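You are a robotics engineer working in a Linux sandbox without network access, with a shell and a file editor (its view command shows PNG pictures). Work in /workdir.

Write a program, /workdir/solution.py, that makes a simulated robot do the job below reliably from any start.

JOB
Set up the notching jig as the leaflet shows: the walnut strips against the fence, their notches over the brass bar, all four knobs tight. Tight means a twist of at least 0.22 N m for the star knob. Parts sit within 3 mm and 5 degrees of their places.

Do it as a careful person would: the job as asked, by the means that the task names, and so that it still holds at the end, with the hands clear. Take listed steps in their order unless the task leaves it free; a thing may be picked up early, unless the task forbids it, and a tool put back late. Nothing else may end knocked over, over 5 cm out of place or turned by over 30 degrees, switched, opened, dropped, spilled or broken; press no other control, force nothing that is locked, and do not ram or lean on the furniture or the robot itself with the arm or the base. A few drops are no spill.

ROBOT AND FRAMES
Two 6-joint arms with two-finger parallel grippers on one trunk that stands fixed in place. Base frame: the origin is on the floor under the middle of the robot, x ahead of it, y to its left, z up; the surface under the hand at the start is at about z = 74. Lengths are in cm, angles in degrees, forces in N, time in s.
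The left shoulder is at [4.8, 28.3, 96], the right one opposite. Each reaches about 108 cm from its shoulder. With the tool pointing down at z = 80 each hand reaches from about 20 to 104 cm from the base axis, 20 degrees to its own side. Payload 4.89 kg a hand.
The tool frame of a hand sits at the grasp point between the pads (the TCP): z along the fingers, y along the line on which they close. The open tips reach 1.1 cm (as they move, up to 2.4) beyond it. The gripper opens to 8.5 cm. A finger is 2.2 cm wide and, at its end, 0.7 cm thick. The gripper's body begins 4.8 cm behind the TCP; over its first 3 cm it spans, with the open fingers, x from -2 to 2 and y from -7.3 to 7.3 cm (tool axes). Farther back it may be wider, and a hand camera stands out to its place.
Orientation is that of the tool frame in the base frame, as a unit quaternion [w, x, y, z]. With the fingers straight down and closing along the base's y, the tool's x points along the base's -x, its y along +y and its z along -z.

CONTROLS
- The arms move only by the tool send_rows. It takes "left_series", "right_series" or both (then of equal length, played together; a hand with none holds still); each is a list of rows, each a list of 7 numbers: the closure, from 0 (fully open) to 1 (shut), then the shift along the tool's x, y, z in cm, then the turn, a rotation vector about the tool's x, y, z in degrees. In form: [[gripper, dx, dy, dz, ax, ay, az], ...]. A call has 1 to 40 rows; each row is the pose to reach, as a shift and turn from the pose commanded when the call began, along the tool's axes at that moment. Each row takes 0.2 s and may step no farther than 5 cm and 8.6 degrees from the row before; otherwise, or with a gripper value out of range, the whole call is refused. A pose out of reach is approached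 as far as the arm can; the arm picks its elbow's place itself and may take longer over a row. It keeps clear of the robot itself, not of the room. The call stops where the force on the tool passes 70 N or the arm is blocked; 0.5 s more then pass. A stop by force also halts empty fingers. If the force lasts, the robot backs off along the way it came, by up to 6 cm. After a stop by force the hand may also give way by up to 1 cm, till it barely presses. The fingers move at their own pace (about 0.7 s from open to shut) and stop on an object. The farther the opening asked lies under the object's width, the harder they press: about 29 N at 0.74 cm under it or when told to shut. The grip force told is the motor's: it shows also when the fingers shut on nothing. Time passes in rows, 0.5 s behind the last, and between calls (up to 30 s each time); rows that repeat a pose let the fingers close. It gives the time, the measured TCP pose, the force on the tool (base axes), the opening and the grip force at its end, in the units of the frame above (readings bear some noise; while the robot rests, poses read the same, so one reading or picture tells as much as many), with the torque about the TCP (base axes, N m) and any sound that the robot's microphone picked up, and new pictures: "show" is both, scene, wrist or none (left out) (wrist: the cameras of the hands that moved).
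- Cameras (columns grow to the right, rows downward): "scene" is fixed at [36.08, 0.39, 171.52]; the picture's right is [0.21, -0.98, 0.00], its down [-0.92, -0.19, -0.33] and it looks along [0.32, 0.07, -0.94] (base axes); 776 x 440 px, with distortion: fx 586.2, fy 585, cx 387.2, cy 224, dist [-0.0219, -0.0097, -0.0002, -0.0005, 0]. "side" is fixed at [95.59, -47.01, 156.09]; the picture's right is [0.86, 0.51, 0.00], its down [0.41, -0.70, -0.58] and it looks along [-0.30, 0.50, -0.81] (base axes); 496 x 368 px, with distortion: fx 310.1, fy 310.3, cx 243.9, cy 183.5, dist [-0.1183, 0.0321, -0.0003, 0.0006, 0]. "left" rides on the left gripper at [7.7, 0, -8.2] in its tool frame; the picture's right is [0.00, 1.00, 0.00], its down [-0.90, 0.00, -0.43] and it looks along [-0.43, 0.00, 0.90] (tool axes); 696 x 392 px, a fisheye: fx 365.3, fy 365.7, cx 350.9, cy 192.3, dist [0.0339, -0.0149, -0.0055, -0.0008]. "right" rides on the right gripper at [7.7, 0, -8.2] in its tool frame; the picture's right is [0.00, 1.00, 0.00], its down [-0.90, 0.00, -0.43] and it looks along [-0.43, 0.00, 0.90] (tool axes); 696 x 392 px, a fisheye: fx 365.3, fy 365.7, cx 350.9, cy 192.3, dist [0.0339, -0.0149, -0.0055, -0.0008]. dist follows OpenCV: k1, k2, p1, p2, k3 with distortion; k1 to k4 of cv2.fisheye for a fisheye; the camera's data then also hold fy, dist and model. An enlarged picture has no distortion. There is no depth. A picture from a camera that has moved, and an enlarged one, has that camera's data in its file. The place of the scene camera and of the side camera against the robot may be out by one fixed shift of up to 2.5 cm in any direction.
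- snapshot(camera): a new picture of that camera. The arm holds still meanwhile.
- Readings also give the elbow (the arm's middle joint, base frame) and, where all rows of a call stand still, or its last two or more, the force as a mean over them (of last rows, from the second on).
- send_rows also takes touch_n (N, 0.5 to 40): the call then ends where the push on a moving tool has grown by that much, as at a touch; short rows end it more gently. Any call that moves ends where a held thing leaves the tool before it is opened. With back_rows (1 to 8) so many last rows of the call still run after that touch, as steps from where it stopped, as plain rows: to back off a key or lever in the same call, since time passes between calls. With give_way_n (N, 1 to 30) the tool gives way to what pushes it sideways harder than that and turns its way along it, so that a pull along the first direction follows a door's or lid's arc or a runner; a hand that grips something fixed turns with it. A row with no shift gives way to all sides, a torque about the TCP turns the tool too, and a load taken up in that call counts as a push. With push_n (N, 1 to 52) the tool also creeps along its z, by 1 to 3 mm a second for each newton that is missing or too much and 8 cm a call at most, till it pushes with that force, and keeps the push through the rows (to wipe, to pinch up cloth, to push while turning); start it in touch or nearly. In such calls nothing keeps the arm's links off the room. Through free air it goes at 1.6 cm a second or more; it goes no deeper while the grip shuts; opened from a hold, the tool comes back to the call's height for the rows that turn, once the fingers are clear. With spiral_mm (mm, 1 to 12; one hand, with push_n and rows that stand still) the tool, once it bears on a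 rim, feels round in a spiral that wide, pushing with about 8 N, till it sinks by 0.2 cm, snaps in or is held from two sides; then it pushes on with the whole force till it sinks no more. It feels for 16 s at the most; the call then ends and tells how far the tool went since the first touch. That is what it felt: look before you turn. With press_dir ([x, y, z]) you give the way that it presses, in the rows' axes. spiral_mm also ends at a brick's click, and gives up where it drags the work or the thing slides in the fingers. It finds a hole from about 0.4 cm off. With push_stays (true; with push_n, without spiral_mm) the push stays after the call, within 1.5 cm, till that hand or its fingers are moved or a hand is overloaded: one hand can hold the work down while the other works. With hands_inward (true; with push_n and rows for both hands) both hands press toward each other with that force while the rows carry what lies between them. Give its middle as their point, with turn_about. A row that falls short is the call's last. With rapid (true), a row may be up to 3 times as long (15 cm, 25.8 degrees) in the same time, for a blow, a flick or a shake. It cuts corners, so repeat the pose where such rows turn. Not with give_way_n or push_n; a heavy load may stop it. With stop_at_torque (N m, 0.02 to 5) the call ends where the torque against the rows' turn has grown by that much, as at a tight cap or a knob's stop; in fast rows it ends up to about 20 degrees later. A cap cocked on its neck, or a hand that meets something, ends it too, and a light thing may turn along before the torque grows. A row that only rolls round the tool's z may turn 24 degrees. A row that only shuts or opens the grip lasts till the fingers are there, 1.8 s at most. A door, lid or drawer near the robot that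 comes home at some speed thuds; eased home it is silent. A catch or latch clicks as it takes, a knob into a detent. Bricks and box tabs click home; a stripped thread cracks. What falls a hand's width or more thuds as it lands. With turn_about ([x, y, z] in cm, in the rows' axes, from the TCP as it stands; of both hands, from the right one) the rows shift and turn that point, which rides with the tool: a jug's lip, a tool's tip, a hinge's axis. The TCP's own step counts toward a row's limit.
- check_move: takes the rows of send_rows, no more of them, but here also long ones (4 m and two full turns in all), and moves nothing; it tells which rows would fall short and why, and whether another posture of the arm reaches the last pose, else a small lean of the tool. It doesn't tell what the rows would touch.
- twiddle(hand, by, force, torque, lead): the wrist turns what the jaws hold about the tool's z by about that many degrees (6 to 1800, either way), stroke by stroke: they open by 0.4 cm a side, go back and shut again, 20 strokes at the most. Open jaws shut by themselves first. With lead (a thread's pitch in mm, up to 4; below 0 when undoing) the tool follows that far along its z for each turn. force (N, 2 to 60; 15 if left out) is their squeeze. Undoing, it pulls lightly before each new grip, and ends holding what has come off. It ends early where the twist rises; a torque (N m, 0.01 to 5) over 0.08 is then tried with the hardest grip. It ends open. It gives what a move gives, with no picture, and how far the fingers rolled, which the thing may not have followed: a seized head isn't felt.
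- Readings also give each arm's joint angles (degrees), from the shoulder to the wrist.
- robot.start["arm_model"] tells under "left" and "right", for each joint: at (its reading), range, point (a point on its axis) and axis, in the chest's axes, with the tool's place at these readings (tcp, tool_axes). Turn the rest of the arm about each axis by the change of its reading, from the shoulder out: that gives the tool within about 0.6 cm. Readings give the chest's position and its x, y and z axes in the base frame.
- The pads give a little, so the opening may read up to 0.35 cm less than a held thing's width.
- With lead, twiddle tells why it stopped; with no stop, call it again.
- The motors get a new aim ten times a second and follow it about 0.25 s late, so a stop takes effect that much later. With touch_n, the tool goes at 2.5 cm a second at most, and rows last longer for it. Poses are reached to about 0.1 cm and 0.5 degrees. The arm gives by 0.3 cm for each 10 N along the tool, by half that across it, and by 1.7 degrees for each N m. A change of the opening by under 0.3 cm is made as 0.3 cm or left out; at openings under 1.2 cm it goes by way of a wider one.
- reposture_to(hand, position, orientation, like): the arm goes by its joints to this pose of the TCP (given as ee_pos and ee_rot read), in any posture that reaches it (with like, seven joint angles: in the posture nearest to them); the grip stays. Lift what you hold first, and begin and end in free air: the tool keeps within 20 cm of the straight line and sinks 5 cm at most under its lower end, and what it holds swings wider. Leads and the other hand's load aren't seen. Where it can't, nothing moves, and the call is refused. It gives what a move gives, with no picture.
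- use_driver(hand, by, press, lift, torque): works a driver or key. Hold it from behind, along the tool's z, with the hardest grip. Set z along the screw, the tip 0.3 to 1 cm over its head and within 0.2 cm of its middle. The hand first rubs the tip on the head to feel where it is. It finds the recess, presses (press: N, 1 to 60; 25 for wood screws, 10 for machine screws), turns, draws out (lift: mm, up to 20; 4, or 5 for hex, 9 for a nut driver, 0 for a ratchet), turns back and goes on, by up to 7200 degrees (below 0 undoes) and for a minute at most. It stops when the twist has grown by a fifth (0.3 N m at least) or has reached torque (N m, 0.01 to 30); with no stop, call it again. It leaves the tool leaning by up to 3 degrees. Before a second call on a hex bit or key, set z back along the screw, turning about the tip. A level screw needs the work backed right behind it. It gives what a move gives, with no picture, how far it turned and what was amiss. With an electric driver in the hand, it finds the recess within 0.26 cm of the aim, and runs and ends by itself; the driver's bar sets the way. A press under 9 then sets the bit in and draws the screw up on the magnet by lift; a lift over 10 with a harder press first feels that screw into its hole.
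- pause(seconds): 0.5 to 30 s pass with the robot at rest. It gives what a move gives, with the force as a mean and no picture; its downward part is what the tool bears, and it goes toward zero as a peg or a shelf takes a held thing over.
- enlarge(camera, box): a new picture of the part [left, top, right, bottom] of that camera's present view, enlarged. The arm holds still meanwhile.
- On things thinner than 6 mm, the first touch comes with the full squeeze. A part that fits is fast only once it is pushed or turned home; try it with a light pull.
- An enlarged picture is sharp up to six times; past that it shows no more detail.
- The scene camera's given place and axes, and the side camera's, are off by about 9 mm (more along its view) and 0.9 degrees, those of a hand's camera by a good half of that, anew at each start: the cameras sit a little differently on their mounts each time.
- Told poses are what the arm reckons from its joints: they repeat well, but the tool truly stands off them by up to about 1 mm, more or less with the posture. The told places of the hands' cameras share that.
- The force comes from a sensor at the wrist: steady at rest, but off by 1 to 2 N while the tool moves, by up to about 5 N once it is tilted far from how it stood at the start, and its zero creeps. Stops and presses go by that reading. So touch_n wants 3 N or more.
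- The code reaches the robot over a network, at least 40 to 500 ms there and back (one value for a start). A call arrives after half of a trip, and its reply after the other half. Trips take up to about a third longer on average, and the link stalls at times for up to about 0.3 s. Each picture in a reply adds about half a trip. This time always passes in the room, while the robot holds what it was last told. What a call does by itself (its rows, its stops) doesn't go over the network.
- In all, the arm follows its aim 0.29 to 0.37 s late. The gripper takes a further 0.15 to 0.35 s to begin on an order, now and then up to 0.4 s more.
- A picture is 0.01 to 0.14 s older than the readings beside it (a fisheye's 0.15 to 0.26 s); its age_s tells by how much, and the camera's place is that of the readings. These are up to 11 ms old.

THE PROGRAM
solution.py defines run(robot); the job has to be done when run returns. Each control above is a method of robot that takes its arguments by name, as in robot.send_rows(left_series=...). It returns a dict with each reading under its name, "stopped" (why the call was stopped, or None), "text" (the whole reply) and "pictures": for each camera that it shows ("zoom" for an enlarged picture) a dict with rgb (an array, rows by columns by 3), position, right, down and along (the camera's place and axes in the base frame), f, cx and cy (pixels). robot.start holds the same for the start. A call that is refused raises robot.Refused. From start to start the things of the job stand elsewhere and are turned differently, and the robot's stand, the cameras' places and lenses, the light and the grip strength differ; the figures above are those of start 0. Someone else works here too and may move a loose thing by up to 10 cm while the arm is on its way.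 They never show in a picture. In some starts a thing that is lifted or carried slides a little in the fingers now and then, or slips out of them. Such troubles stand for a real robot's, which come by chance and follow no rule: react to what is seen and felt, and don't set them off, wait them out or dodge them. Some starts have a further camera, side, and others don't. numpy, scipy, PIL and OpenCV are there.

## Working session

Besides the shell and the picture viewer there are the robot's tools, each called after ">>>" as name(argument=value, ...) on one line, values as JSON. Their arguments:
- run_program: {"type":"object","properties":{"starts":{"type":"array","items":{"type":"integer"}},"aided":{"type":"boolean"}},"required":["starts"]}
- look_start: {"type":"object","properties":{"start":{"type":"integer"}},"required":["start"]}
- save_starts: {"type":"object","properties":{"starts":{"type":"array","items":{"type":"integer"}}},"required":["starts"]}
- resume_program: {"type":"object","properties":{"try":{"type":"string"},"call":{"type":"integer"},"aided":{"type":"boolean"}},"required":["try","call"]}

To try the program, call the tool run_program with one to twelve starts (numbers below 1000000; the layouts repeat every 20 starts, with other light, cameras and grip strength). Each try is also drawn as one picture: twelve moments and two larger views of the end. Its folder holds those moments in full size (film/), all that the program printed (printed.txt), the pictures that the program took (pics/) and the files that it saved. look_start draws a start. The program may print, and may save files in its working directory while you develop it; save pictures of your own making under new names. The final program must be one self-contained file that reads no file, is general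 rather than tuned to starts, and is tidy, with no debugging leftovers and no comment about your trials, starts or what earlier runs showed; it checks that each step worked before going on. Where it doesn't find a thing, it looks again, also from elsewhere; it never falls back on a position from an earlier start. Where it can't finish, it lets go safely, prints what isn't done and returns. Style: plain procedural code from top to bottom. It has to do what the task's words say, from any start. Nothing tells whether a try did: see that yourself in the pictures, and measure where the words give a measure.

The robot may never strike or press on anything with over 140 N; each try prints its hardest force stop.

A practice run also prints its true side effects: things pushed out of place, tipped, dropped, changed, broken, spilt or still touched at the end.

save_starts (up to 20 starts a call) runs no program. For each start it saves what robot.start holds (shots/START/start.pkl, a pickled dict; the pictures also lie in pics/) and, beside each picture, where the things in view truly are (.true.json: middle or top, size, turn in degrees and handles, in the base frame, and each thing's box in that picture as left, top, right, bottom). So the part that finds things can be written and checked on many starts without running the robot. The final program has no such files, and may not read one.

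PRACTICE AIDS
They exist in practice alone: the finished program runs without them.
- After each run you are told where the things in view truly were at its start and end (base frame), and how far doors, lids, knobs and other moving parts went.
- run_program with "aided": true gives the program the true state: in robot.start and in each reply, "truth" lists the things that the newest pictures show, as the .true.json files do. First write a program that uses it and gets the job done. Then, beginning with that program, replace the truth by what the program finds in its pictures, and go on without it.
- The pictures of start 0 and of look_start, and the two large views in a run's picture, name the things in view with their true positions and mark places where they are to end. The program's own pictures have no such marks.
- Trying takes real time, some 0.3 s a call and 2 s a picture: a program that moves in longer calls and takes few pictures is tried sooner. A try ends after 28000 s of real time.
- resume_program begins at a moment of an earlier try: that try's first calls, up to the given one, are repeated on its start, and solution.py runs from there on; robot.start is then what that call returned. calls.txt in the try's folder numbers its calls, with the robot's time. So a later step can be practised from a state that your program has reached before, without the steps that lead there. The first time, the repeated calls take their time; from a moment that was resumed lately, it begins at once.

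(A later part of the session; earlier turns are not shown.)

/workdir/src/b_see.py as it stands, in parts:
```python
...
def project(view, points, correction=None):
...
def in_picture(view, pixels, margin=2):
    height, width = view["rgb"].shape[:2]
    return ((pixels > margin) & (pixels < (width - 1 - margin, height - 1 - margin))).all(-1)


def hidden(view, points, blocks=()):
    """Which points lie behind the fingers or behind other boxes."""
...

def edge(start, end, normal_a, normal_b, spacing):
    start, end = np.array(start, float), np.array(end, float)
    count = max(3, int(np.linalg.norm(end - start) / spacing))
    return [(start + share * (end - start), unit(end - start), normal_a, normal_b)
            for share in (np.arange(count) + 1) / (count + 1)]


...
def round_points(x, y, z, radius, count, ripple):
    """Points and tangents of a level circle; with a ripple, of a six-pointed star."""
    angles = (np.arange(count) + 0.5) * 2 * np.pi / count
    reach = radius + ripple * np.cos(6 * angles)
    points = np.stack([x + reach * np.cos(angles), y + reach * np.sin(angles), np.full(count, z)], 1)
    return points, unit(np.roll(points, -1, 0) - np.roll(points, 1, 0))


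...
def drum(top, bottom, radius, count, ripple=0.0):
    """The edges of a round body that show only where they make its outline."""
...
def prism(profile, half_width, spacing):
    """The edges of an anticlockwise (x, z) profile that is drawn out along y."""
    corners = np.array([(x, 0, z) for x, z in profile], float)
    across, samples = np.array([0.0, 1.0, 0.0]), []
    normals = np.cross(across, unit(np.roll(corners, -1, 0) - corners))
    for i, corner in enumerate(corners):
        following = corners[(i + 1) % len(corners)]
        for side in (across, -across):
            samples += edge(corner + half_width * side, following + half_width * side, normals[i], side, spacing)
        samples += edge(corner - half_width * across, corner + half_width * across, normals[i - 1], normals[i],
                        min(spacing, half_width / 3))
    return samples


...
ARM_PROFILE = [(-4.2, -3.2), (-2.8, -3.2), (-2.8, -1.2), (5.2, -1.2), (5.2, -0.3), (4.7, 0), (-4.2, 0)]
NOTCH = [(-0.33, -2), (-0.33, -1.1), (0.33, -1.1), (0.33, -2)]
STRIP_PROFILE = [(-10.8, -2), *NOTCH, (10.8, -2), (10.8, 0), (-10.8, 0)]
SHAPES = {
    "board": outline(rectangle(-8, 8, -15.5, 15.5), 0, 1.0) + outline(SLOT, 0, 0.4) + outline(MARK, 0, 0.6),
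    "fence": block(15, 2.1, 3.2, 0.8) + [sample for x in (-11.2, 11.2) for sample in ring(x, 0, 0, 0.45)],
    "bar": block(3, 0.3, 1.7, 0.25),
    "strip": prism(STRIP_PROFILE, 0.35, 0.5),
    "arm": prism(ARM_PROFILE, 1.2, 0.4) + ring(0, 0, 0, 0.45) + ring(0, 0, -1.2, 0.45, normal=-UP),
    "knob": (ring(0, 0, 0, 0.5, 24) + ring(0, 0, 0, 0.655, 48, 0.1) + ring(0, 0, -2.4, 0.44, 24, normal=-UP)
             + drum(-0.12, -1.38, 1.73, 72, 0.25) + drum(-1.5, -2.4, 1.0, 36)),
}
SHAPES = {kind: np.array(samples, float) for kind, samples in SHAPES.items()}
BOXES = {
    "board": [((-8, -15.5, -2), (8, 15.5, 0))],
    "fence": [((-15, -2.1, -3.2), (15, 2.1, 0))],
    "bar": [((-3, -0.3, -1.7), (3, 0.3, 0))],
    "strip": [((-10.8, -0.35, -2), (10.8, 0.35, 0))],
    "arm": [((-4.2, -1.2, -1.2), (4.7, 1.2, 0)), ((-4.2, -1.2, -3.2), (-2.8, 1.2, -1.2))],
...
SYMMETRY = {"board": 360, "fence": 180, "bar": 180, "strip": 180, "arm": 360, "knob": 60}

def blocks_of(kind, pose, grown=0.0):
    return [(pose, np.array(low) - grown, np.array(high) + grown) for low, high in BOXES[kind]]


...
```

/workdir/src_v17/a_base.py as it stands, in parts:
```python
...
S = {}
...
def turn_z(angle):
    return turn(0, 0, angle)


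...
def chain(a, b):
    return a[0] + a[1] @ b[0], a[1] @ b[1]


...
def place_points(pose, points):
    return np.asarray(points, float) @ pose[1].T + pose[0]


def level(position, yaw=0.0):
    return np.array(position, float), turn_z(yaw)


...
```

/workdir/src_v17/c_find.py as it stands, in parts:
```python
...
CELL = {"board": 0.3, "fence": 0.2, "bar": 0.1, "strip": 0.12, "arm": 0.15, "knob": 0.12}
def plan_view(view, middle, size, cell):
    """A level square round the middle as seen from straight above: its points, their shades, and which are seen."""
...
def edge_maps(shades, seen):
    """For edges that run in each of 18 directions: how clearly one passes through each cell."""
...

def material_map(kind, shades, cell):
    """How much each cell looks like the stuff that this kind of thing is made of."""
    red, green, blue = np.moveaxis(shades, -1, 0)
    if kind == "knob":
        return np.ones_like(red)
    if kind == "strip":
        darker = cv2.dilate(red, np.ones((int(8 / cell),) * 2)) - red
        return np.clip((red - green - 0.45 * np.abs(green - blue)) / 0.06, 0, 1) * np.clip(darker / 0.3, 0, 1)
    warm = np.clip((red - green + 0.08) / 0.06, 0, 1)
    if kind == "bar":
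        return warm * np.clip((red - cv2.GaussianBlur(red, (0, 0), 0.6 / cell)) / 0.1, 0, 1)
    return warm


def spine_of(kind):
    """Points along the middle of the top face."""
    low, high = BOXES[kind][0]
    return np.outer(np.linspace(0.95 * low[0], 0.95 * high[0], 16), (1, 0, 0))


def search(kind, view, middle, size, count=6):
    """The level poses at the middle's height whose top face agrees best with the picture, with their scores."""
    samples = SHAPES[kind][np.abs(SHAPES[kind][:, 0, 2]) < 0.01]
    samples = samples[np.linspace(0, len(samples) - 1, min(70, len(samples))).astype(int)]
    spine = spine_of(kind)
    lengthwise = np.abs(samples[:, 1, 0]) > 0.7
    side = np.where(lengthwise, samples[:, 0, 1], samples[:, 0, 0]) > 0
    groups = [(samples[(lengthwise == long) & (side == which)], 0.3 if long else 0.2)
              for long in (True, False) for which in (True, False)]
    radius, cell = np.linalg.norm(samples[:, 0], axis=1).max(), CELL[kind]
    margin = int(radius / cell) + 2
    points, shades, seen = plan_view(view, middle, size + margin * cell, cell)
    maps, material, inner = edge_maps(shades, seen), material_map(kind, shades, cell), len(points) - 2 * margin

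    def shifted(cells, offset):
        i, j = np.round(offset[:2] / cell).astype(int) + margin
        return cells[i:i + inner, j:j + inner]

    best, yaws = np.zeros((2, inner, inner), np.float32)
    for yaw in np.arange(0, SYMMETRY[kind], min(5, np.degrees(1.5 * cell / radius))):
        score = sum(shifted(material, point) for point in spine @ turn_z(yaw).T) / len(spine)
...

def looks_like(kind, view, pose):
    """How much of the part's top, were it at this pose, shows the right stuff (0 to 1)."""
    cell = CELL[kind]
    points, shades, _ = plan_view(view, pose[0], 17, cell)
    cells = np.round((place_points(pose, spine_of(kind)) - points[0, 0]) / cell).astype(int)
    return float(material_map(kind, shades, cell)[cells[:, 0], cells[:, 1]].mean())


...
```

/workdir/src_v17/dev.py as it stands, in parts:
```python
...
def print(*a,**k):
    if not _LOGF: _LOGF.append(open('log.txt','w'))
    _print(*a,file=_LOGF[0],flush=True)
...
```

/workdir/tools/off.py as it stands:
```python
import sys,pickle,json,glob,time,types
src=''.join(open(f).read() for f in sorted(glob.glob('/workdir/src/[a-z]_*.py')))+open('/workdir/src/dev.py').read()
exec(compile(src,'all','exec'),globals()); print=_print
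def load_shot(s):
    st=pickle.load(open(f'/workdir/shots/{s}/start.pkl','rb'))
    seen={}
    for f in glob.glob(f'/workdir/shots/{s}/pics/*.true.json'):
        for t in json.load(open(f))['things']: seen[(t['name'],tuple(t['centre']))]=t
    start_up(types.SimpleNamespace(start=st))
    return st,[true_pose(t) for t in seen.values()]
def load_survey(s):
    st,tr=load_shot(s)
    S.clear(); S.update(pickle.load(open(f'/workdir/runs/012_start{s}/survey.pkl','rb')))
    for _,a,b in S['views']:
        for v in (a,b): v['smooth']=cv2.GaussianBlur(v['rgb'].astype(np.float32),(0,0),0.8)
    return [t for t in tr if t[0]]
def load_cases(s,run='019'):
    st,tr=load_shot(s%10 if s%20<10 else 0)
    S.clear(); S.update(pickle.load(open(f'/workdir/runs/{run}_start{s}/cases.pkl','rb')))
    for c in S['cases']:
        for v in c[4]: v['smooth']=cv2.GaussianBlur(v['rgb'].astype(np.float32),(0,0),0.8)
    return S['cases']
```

View /tmp/m.jpg

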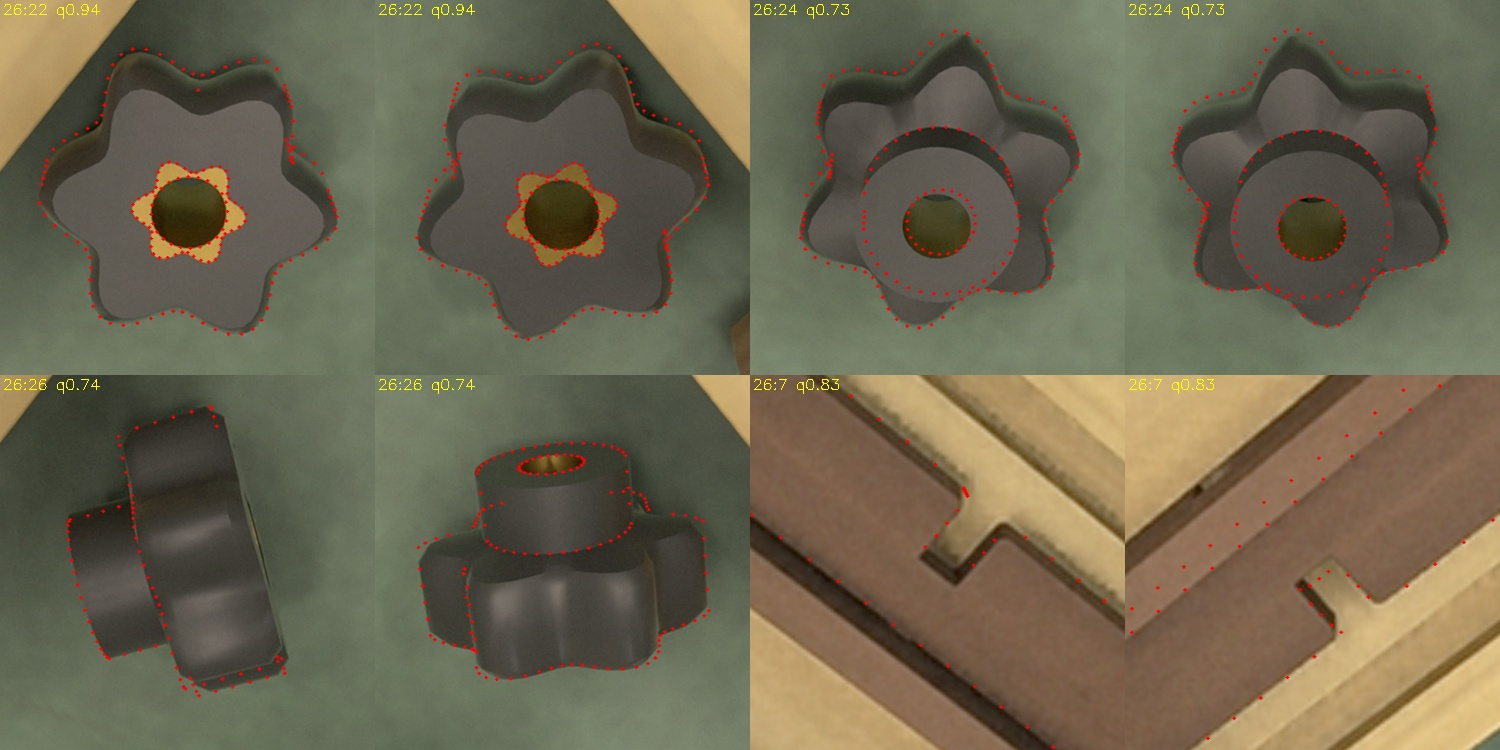

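```bash
cd /workdir && python3 - <<'E'
s=open('src/b_see.py').read()
s=s.replace("drum(-0.12, -1.38, 1.73, 72, 0.25) + drum(-1.5, -2.4, 1.0, 36)","drum(-0.12, -1.3, 1.71, 72, 0.25) + drum(-1.55, -2.4, 1.04, 36)")
s=s.replace("NOTCH = [(-0.33, -2), (-0.33, -1.1), (0.33, -1.1), (0.33, -2)]\nSTRIP_PROFILE = [(-10.8, -2), *NOTCH, (10.8, -2), (10.8, 0), (-10.8, 0)]",
 "STRIP_PROFILE = [(-10.8, -2), (-0.33, -2), (-0.33, -1), (0.33, -1), (0.33, -2), (10.8, -2), (10.8, 0), (-10.8, 0)]")
s=s.replace('''def edge(start, end, normal_a, normal_b, spacing):
    start, end = np.array(start, float), np.array(end, float)
    count = max(3, int(np.linalg.norm(end - start) / spacing))''','''def edge(start, end, normal_a, normal_b, spacing, least=3):
    start, end = np.array(start, float), np.array(end, float)
    count = max(least, int(np.linalg.norm(end - start) / spacing))''')
s=s.replace("normals[i], side, spacing)","normals[i], side, spacing, 7)")
s=s.replace('''def blocks_of(''','''def middle_of(kind, pose):
    low, high = BOXES[kind][0]
    return place_points(pose, (np.array(low) + high) / 2)


def bottom_of(kind, pose):
    """The height of the part's lowest point."""
    return place_points(pose, SHAPES[kind][:, 0])[:, 2].min()


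def blocks_of(''',1)
open('src/b_see.py','w').write(s)

s=open('src/c_find.py').read()
a=s.index("def material_map("); b=s.index("def looks_like(")
s=s[:a]+'''def material_map(kind, shades, cell):
    """How much each cell looks like the stuff that this kind of thing is made of."""
    red, green, blue = np.moveaxis(shades, -1, 0)
    if kind == "knob":
        return np.clip((cv2.medianBlur(np.uint8(40 * green), int(4 / cell) * 2 + 1) / 40 - green) / 0.3, 0, 1)
    if kind == "strip":
        darker = cv2.dilate(red, np.ones((int(8 / cell),) * 2)) - red
        return np.clip((red - green - 0.45 * np.abs(green - blue)) / 0.06, 0, 1) * np.clip(darker / 0.3, 0, 1)
    warm = np.clip((red - green + 0.08) / 0.06, 0, 1)
    if kind == "bar":
        return warm * np.clip((red - cv2.GaussianBlur(red, (0, 0), 0.8 / cell)) / 0.1, 0, 1)
    return warm


def spine_of(kind):
    """Points along the part's middle; for the knob, round its hole."""
    if kind == "knob":
        return round_points(0, 0, -0.7, 1.1, 16, 0)[0]
    low, high = np.array(BOXES[kind][0])
    return np.linspace(0.95 * low, 0.95 * high, 16) * (1, 0, 0) + (0, 0, (low[2] + high[2]) / 2)


def search(kind, view, middle, size, count=6, rest=np.eye(3)):
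    """The poses that agree best with the picture, with their scores. The part is turned as the rest says,
    and its upper face is at the middle's height."""
    shape = SHAPES[kind] @ rest.T
    samples = shape[shape[:, 2:, 2].max(1) > 0.8]
    samples = samples[np.linspace(0, len(samples) - 1, min(70, len(samples))).astype(int)]
    centre = (samples[:, 0].min(0) + samples[:, 0].max(0)) / 2
    centre[2] = np.median(samples[:, 0, 2])
    samples[:, 0] -= centre
    spine = spine_of(kind) @ rest.T - centre
    lengthwise = np.abs(samples[:, 1, 0]) > 0.7
    side = np.where(lengthwise, samples[:, 0, 1], samples[:, 0, 0]) > 0
    groups = [(samples[(lengthwise == long) & (side == which)], 0.3 if long else 0.2)
              for long in (True, False) for which in (True, False)]
    radius, cell = np.linalg.norm(samples[:, 0], axis=1).max(), CELL[kind]
    margin = int(radius / cell) + 2
    points, shades, seen = plan_view(view, middle, size + margin * cell, cell)
    maps, material, inner = edge_maps(shades, seen), material_map(kind, shades, cell), len(points) - 2 * margin

    def shifted(cells, offset):
        i, j = np.round(offset[:2] / cell).astype(int) + margin
        return cells[i:i + inner, j:j + inner]

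    best, yaws = np.zeros((2, inner, inner), np.float32)
    for yaw in np.arange(0, SYMMETRY[kind], min(5, np.degrees(1.5 * cell / radius))):
        score = sum(shifted(material, point) for point in spine @ turn_z(yaw).T) / len(spine)
        for group, weight in groups:
            score *= (sum(shifted(maps[round(np.degrees(np.arctan2(way[1], way[0])) / 10) % 18], point)
                          for point, way in group[:, :2] @ turn_z(yaw).T) / len(group)) ** weight
        yaws[score > best] = yaw
        best = np.maximum(best, score)
    found = []
    for _ in range(count):
        i, j = np.unravel_index(np.argmax(best), best.shape)
        found.append((float(best[i, j]), chain(level(points[i + margin, j + margin], yaws[i, j]), (-centre, rest))))
        reach = 0.5 * radius * turn_z(yaws[i, j])[1::-1, 0] / cell
        cv2.line(best, np.int32((j, i) - reach), np.int32((j, i) + reach), 0, int(2.4 / cell))
    return found


def dark_spots(view, middle, size, count=6):
    """Where the picture shows a dark patch as big as a knob, as (score, point)."""
    cell = CELL["knob"]
    points, shades, seen = plan_view(view, middle, size + 3, cell)
    dark = (material_map("knob", shades, cell) * seen).astype(np.float32)
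    reach = cell * np.hypot(*np.mgrid[-26:27, -26:27])
    body, round_it = (cv2.filter2D(dark, -1, part / part.sum()) for part in (reach < 1.5, abs(reach - 2.7) < 0.4))
    best, found = body * (1 - round_it) ** 2, []
    for _ in range(count):
        i, j = np.unravel_index(np.argmax(best), best.shape)
        found.append((float(best[i, j]), points[i, j]))
        cv2.circle(best, (int(j), int(i)), int(2.6 / cell), 0, -1)
    return found


'''+s[b:]
open('src/c_find.py','w').write(s)
E
cat > /tmp/t7.py <<'E'
exec(open('/workdir/tools/off.py').read())
for s in range(10):
    tr=[p for k,p in load_survey(s) if k=='knob']
    T={};F=[]
    for p,*vs in S['views']:
        for sc,c in dark_spots(vs[0],np.array([p[0]+3,p[1],75.7]),19,8):
            d=[np.linalg.norm((c-q[0])[:2]) for q in tr]; j=int(np.argmin(d))
            if d[j]<1.5: T.setdefault(j,[]).append((int(100*sc),round(d[j],1)))
            else: F.append((int(sc*100),*(c-S['board'][0])[:2].round().astype(int).tolist()))
    print(s,[max(t) for t in T.values()],sorted(F)[::-1][:3])
for s in (26,29):
    for i,(k,h,near,u,vs) in enumerate(load_cases(s)):
        if k=='knob':
            f=dark_spots(vs[0],np.array([*near[:2],75.7]),13)
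            print(s,i,u['tilt'],[(int(100*sc),round(np.linalg.norm((c-u['centre'])[:2]),1)) for sc,c in f])
E
python3 /tmp/t7.py | sed 's/np.float64//g'
```

```text
0 [(87, (0.4)), (64, (0.5)), (65, (0.3)), (43, (0.4))] [(80, 37, -18), (64, 8, 37), (64, -27, -34)]
1 [(83, (0.2)), (59, (0.4)), (75, (0.3))] [(62, 7, 37), (60, -6, 37), (59, -20, -18)]
2 [(87, (0.4)), (77, (0.4)), (76, (0.4)), (44, (0.5))] [(68, 20, 12), (60, -6, 37), (59, 7, 37)]
3 [(88, (0.5)), (74, (0.4)), (59, (1.0)), (63, (0.2))] [(68, -22, -22), (65, 30, -26), (65, 12, 34)]
4 [(82, (0.3)), (60, (0.4)), (45, (0.4)), (72, (0.0))] [(64, 21, 14), (62, 7, 37), (59, -6, 37)]
5 [(83, (0.2)), (80, (0.3)), (74, (0.3)), (65, (0.4))] [(65, 20, -18), (60, -6, 37), (59, 8, 37)]
6 [(78, (0.3)), (72, (0.4)), (62, (0.3)), (47, (0.9))] [(69, -14, 8), (68, -5, 38), (59, 8, 37)]
7 [(90, (0.2)), (78, (0.3)), (63, (0.2)), (59, (0.1))] [(86, 13, -30), (63, 8, 37), (62, -20, 16)]
8 [(81, (0.2)), (71, (0.2)), (64, (0.2)), (52, (0.5))] [(66, 8, 37), (59, 23, 11), (58, -10, -29)]
9 [(83, (0.4)), (77, (0.5)), (74, (0.6)), (64, (0.4))] [(63, -5, 37), (62, 32, -18), (62, 6, -35)]
26 22 0 [(64, (8.6)), (48, (14.4)), (45, (7.8)), (43, (12.1)), (41, (13.8)), (40, (17.3))]
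26 23 0 [(59, (0.5)), (58, (11.1)), (51, (13.9)), (43, (16.7)), (42, (16.9)), (41, (22.5))]
26 24 180 [(83, (12.7)), (80, (0.4)), (76, (12.8)), (42, (6.8)), (40, (8.1)), (38, (11.7))]
26 25 180 [(87, (12.7)), (85, (12.8)), (79, (0.4)), (41, (7.6)), (40, (8.1)), (39, (5.6))]
26 26 90 [(86, (14.6)), (78, (14.8)), (51, (15.5)), (44, (0.4)), (43, (12.5)), (41, (18.3))]
26 27 0 [(70, (5.3)), (53, (0.2)), (49, (9.9)), (45, (12.5)), (37, (13.7)), (34, (15.0))]
26 28 152 [(50, (3.3)), (48, (12.3)), (44, (10.1)), (38, (0.6)), (36, (15.2)), (35, (17.9))]
26 29 0 [(43, (8.5)), (42, (0.5)), (38, (10.9)), (37, (17.2)), (35, (16.1)), (31, (2.6))]
26 30 180 [(60, (18.5)), (42, (0.8)), (38, (11.5)), (37, (3.4)), (35, (17.0)), (34, (20.3))]
29 19 0 [(63, (5.7)), (57, (0.4)), (52, (14.2)), (45, (14.3)), (43, (8.4)), (37, (16.0))]
29 20 180 [(63, (7.8)), (59, (16.8)), (55, (0.4)), (55, (18.9)), (47, (11.8)), (42, (11.2))]
29 21 0 [(71, (11.2)), (70, (20.6)), (53, (12.0)), (53, (9.3)), (50, (12.1)), (49, (14.2))]
29 22 90 [(86, (0.4)), (71, (31.6)), (68, (18.0)), (52, (20.1)), (52, (21.9)), (49, (22.5))]
29 23 0 [(69, (12.5)), (61, (16.6)), (61, (0.4)), (50, (12.4)), (47, (14.8)), (44, (8.9))]
```

```bash
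cd /workdir && cat > /tmp/t8.py <<'E'
exec(open('/workdir/tools/off.py').read())
for s in range(10):
    tr=[p for k,p in load_survey(s) if k=='knob']
    out=[]
    for p,*vs in S['views'][3:]:
        v=vs[0]
        for t in tr:
            if not in_picture(v,project(v,t[0]),30) or hidden(v,t[0][None])[0]: continue
            pts,sh,seen=plan_view(v,t[0],4,0.12); r=np.linalg.norm((pts-t[0])[...,:2],axis=2)
            a=np.median(sh[(r>0.9)&(r<1.4)],0); b=np.median(sh[(r>2.6)&(r<3.2)],0)
            out.append((a[1]-b[1],a[0]-a[1],a[1]-a[2],b[0]-b[1],b[1]-b[2],np.exp(a[1])-15))
    o=np.array(out); print(s,o.min(0),o.max(0))
E
python3 /tmp/t8.py
```

```text
0 [-0.58  0.03  0.07 -0.14  0.21 53.31] [ -0.1    0.06   0.11  -0.12   0.22 121.74]
1 [-0.66  0.02  0.04 -0.17  0.18 52.97] [ -0.18   0.03   0.08  -0.12   0.19 108.54]
2 [-0.53 -0.02  0.04 -0.18  0.18 44.38] [ -0.03   0.01   0.09  -0.16   0.21 100.27]
3 [-0.58 -0.01  0.04 -0.19  0.18 57.81] [ -0.05   0.03   0.12  -0.16   0.2  100.93]
4 [-0.66  0.05  0.08 -0.12  0.21 70.98] [ -0.11   0.08   0.1   -0.09   0.23 132.59]
5 [-0.59  0.    0.05 -0.17  0.2  62.64] [-0.16  0.03  0.08 -0.16  0.21 99.28]
6 [-0.56  0.    0.05 -0.16  0.17 64.75] [-0.39  0.01  0.07 -0.12  0.18 89.13]
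7 [-0.6  -0.04 -0.   -0.21  0.14 64.53] [ -0.02  -0.02   0.02  -0.2    0.15 133.29]
8 [-0.59 -0.07 -0.01 -0.25  0.13 40.25] [-0.03 -0.05  0.02 -0.22  0.14 94.29]
9 [-0.53 -0.06  0.03 -0.23  0.17 55.92] [ -0.1   -0.04   0.08  -0.21   0.19 128.44]
```

```bash
cd /workdir && python3 - <<'E'
s=open('src/c_find.py').read()
a=s.index('''        return np.clip((cv2.medianBlur'''); b=s.index('''    if kind == "strip":
        darker''')
s=s[:a]+'''        colour = np.maximum(np.abs(2 * green - red - blue - 0.05) / 0.12, np.abs(red - blue - 0.07) / 0.25)
        darker = cv2.medianBlur(np.uint8(40 * green), int(4 / cell) * 2 + 1) / 40 - green
        return np.clip(1.7 - colour, 0, 1) * np.clip(1.5 + darker / 0.2, 0, 1) * np.clip(0.7 + darker, 0.7, 1)
'''+s[b:]
open('src/c_find.py','w').write(s)
E
python3 /tmp/t7.py | sed 's/np.float64//g'
```

```text
0 [(71, (0.4)), (71, (0.1)), (68, (0.2)), (52, (0.1))] [(43, -27, -31), (42, -27, -20), (41, -27, -15)]
1 [(73, (0.2)), (72, (0.1)), (59, (0.3)), (72, (0.1))] [(40, -28, 0), (39, 21, -6), (39, 16, -10)]
2 [(75, (0.1)), (75, (0.0)), (73, (0.1)), (68, (0.0))] [(40, -28, -4), (39, -28, -7), (37, -7, 50)]
3 [(74, (0.1)), (73, (0.2)), (70, (0.2)), (70, (0.1))] [(41, -28, -5), (41, -28, -8), (40, 8, 38)]
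4 [(70, (0.2)), (69, (0.2)), (55, (0.2)), (69, (0.1))] [(56, 19, -14), (40, 4, -13), (39, 30, -14)]
5 [(74, (0.1)), (73, (0.1)), (72, (0.1)), (72, (0.2))] [(40, -28, -4), (39, 5, 13), (37, -3, -13)]
6 [(74, (0.1)), (73, (0.1)), (70, (0.1)), (61, (0.3))] [(45, 18, -12), (43, 22, -16), (43, -1, -4)]
7 [(77, (0.2)), (77, (0.1)), (76, (0.1)), (73, (0.0))] [(39, 25, 12), (39, -28, -4), (38, 21, -15)]
8 [(75, (0.1)), (75, (0.0)), (73, (0.2)), (69, (0.2))] [(40, 33, -14), (39, 25, -17), (37, -2, -14)]
9 [(72, (0.1)), (71, (0.2)), (69, (0.2)), (68, (0.2))] [(41, -28, -2), (40, -29, 3), (38, 6, -37)]
26 22 0 [(76, (15.8)), (67, (9.0)), (60, (0.1)), (32, (18.0)), (30, (20.0)), (29, (14.2))]
26 23 0 [(75, (15.0)), (70, (12.8)), (65, (0.2)), (33, (13.2)), (32, (17.2)), (31, (10.4))]
26 24 180 [(93, (13.0)), (89, (0.3)), (68, (13.2)), (33, (16.2)), (22, (24.6)), (21, (25.7))]
26 25 180 [(92, (13.0)), (89, (0.3)), (67, (13.2)), (32, (16.2)), (26, (24.8)), (22, (25.7))]
26 26 90 [(94, (14.9)), (84, (0.2)), (68, (15.1)), (36, (18.4)), (35, (20.9)), (33, (16.6))]
26 27 0 [(92, (5.6)), (67, (0.2)), (53, (12.4)), (39, (13.0)), (34, (20.2)), (32, (18.0))]
26 28 152 [(66, (0.1)), (63, (3.3)), (54, (10.6)), (39, (15.9)), (39, (19.2)), (32, (15.2))]
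26 29 0 [(70, (10.7)), (65, (8.8)), (64, (0.1)), (33, (12.3)), (22, (20.5)), (21, (16.4))]
26 30 180 [(78, (18.4)), (70, (3.1)), (64, (0.3)), (33, (7.5)), (22, (19.3)), (21, (12.5))]
29 19 0 [(74, (14.6)), (71, (5.9)), (66, (10.2)), (65, (0.2)), (47, (21.0)), (44, (17.8))]
29 20 180 [(84, (0.3)), (74, (17.0)), (70, (8.0)), (65, (13.2)), (41, (22.7)), (40, (21.4))]
29 21 0 [(90, (12.6)), (72, (11.7)), (65, (0.2)), (54, (14.7)), (33, (14.2)), (20, (21.2))]
29 22 90 [(91, (22.5)), (73, (18.3)), (53, (15.6)), (33, (19.2)), (21, (21.2)), (20, (7.8))]
29 23 0 [(79, (7.8)), (72, (9.2)), (68, (0.2)), (38, (11.4)), (33, (20.4)), (32, (8.5))]
```

```bash
cd /workdir; ls; wc -l src/*.py src_v17/*.py; cat mk.sh; cat src/a_base.py
```

```text
__pycache__
lib0.py
log.txt
mk.sh
pics
runs
shots
solution.py
src
src_v17
start0
tools
vis.py
   203 src/a_base.py
   302 src/b_see.py
   263 src/c_find.py
   401 src/d_work.py
    76 src/dev.py
    50 src/exp.py
   203 src_v17/a_base.py
   273 src_v17/b_see.py
   239 src_v17/c_find.py
   401 src_v17/d_work.py
    76 src_v17/dev.py
    50 src_v17/exp.py
  2537 total
cat src/[a-z]_*.py src/dev.py src/exp.py > solution.py; python3 -m py_compile solution.py
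"""Sets up the notching jig: fence, two knobs, brass bar, four strips, two hold-down arms, two knobs.

Lengths are in cm, angles in degrees. A pose is a pair (position, rotation matrix) in the base frame.
"""
import cv2
import numpy as np
from scipy.spatial.transform import Rotation

HANDS = ("left", "right")
OTHER = {"left": "right", "right": "left"}
SIDE = {"left": 1, "right": -1}
UP = np.array([0.0, 0.0, 1.0])
FINGERS_DOWN = np.diag([-1.0, 1.0, -1.0])
FULL_GAP = 8.5
SHOULDER = (4.8, 28.3)

# What the program has learnt so far: readings, camera corrections, where the board and the placed parts are.
S = {}


class Failed(Exception):
    """A step did not work."""


# ---------------------------------------------------------------- geometry

def turn(*vector):
    return cv2.Rodrigues(np.radians(np.array(vector, float).ravel()))[0]


def turn_z(angle):
    return turn(0, 0, angle)


def turn_vector(rotation):
    return Rotation.from_matrix(rotation).as_rotvec(degrees=True)


def wrap(angle, period=360.0):
    return (angle + period / 2) % period - period / 2


def unit(vector):
    return vector / (np.linalg.norm(vector, axis=-1, keepdims=True) + 1e-12)


def chain(a, b):
    return a[0] + a[1] @ b[0], a[1] @ b[1]


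def inverse(a):
    return -a[1].T @ a[0], a[1].T


def place_points(pose, points):
    return np.asarray(points, float) @ pose[1].T + pose[0]


def level(position, yaw=0.0):
    return np.array(position, float), turn_z(yaw)


def raised(pose, height):
    return pose[0] + height * UP, pose[1]


def heading(rotation):
    """The turn about the vertical, told by the y axis, which stays level in tools and parts."""
    return np.degrees(np.arctan2(-rotation[0, 1], rotation[1, 1]))


def lean(rotation):
    return np.degrees(np.arccos(np.clip(abs(rotation[2, 2]), 0, 1)))


def pointing_down(yaw, pitch=0.0):
    return turn_z(yaw) @ FINGERS_DOWN @ turn(0, pitch, 0)


def on_board(x, y, z, yaw=0.0):
    return chain(S["board"], level((x, y, z), yaw))


# ---------------------------------------------------------------- moving

def call(name, **arguments):
    reply = getattr(S["robot"], name)(**arguments)
    S["now"].update({key: value for key, value in reply.items() if key.startswith(HANDS)})
    return reply


def tool(hand):
    w, x, y, z = S["now"][hand + "_ee_rot"]
    return np.array(S["now"][hand + "_ee_pos"]) + S["shift"][hand], Rotation.from_quat([x, y, z, w]).as_matrix()


def gap(hand):
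    return S["now"][hand + "_finger_gap"]


def force(hand):
    return np.array(S["now"][hand + "_contact_force"], float)


def tip_depth(opening):
    """How far the finger tips reach beyond the TCP; they swing on an arc."""
    return np.sqrt(5.7 ** 2 - (opening / 2 - 0.55) ** 2) - 3.25


def wrist_middle(hand, position):
    """The tool's heading at which the wrist is in the middle of its range: straight away from the shoulder."""
    return np.degrees(np.arctan2(position[1] - SHOULDER[1] * SIDE[hand], position[0] - SHOULDER[0]))


def wrist_yaw(hand, pose):
    """The heading, counted so that it lies within the range that the wrist can turn through."""
    middle = wrist_middle(hand, pose[0])
    return middle + wrap(heading(pose[1]) - middle)


def rows_to(hand, start, goals, step):
    """Poses from start through the goals, in steps that one row may take."""
    poses = []
    for goal in goals:
        yaw0, yaw1 = wrist_yaw(hand, start), wrist_yaw(hand, goal)
        rest = turn_z(-yaw0) @ start[1]
        tilt = turn_vector(rest.T @ turn_z(-yaw1) @ goal[1])
        count = int(max(np.linalg.norm(goal[0] - start[0]) / step, (abs(yaw1 - yaw0) + np.linalg.norm(tilt)) / 8)) + 1
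        for share in np.arange(1, count + 1) / count:
            poses.append((start[0] + share * (goal[0] - start[0]),
                          turn_z(yaw0 + share * (yaw1 - yaw0)) @ rest @ turn(share * tilt)))
        start = goal
    return poses


def closure(hand, opening=None):
    if opening is not None:
        S["closure"][hand] = float(np.clip(1 - opening / FULL_GAP, 0, 1))
    return S["closure"][hand]


def send(hand, rows, **options):
    """Runs the rows; tells whether they ended at the touch or the twist that the options ask for."""
    why = call("send_rows", **{hand + "_series": rows}, **options)["stopped"]
    if why and ("left the tool" in why or not ("asked" in why or "spiral_mm" in options)):
        raise Failed("the %s hand was stopped: %s" % (hand, why))
    return bool(why)


def move(hand, *goals, opening=None, step=4.0, rest=0, **options):
    """Takes the tool through the goals in straight lines; tells whether a touch ended that."""
    poses = rows_to(hand, tool(hand), goals or [tool(hand)], step)
    poses += [poses[-1]] * rest
    while poses:
        start, rows = inverse(tool(hand)), []
        while poses and len(rows) < 40:
            shift, rotation = chain(start, poses[0])
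            if rows and np.linalg.norm(turn_vector(rotation)) > 168:
                break
            rows.append([closure(hand, opening), *map(float, shift), *map(float, turn_vector(rotation))])
            poses.pop(0)
        if send(hand, rows, **options):
            return True
        if poses:
            poses = rows_to(hand, tool(hand), poses[:1], step) + poses[1:]
    return False


def nudge(hand, shift, **options):
    position, rotation = tool(hand)
    return move(hand, (position + np.array(shift, float), rotation), **options)


def set_fingers(hand, opening):
    move(hand, opening=opening, rest=1)


def rolling(hand, angle, step=22, sink=0.0):
    """Rows that turn the tool about its own axis, clockwise as seen from above."""
    count = int(np.ceil(abs(angle) / step))
    return [[closure(hand), 0, 0, sink * k / count, 0, 0, angle * k / count] for k in range(1, count + 1)]


def travel(hand, goal, height, **options):
    """Rises to the height, crosses over and comes down on the goal."""
    start = tool(hand)
    goals = [raised(start, height - start[0][2])] if start[0][2] < height - 0.5 else []
    if goal[0][2] < height - 0.5:
        goals.append(raised(goal, height - goal[0][2]))
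    move(hand, *goals, goal, **options)


def park(hand):
    spot = np.array([50.0, 46.0 * SIDE[hand], S["table"] + 30])
    if np.linalg.norm(tool(hand)[0] - spot) > 2:
        travel(hand, (spot, pointing_down(0)), S["table"] + 16)


def hand_for(point):
    """The hand on the point's side of the board; the other one gets out of its way."""
    hand = "left" if point[1] > S["board"][0][1] + 5 else "right"
    park(OTHER[hand])
    return hand
```

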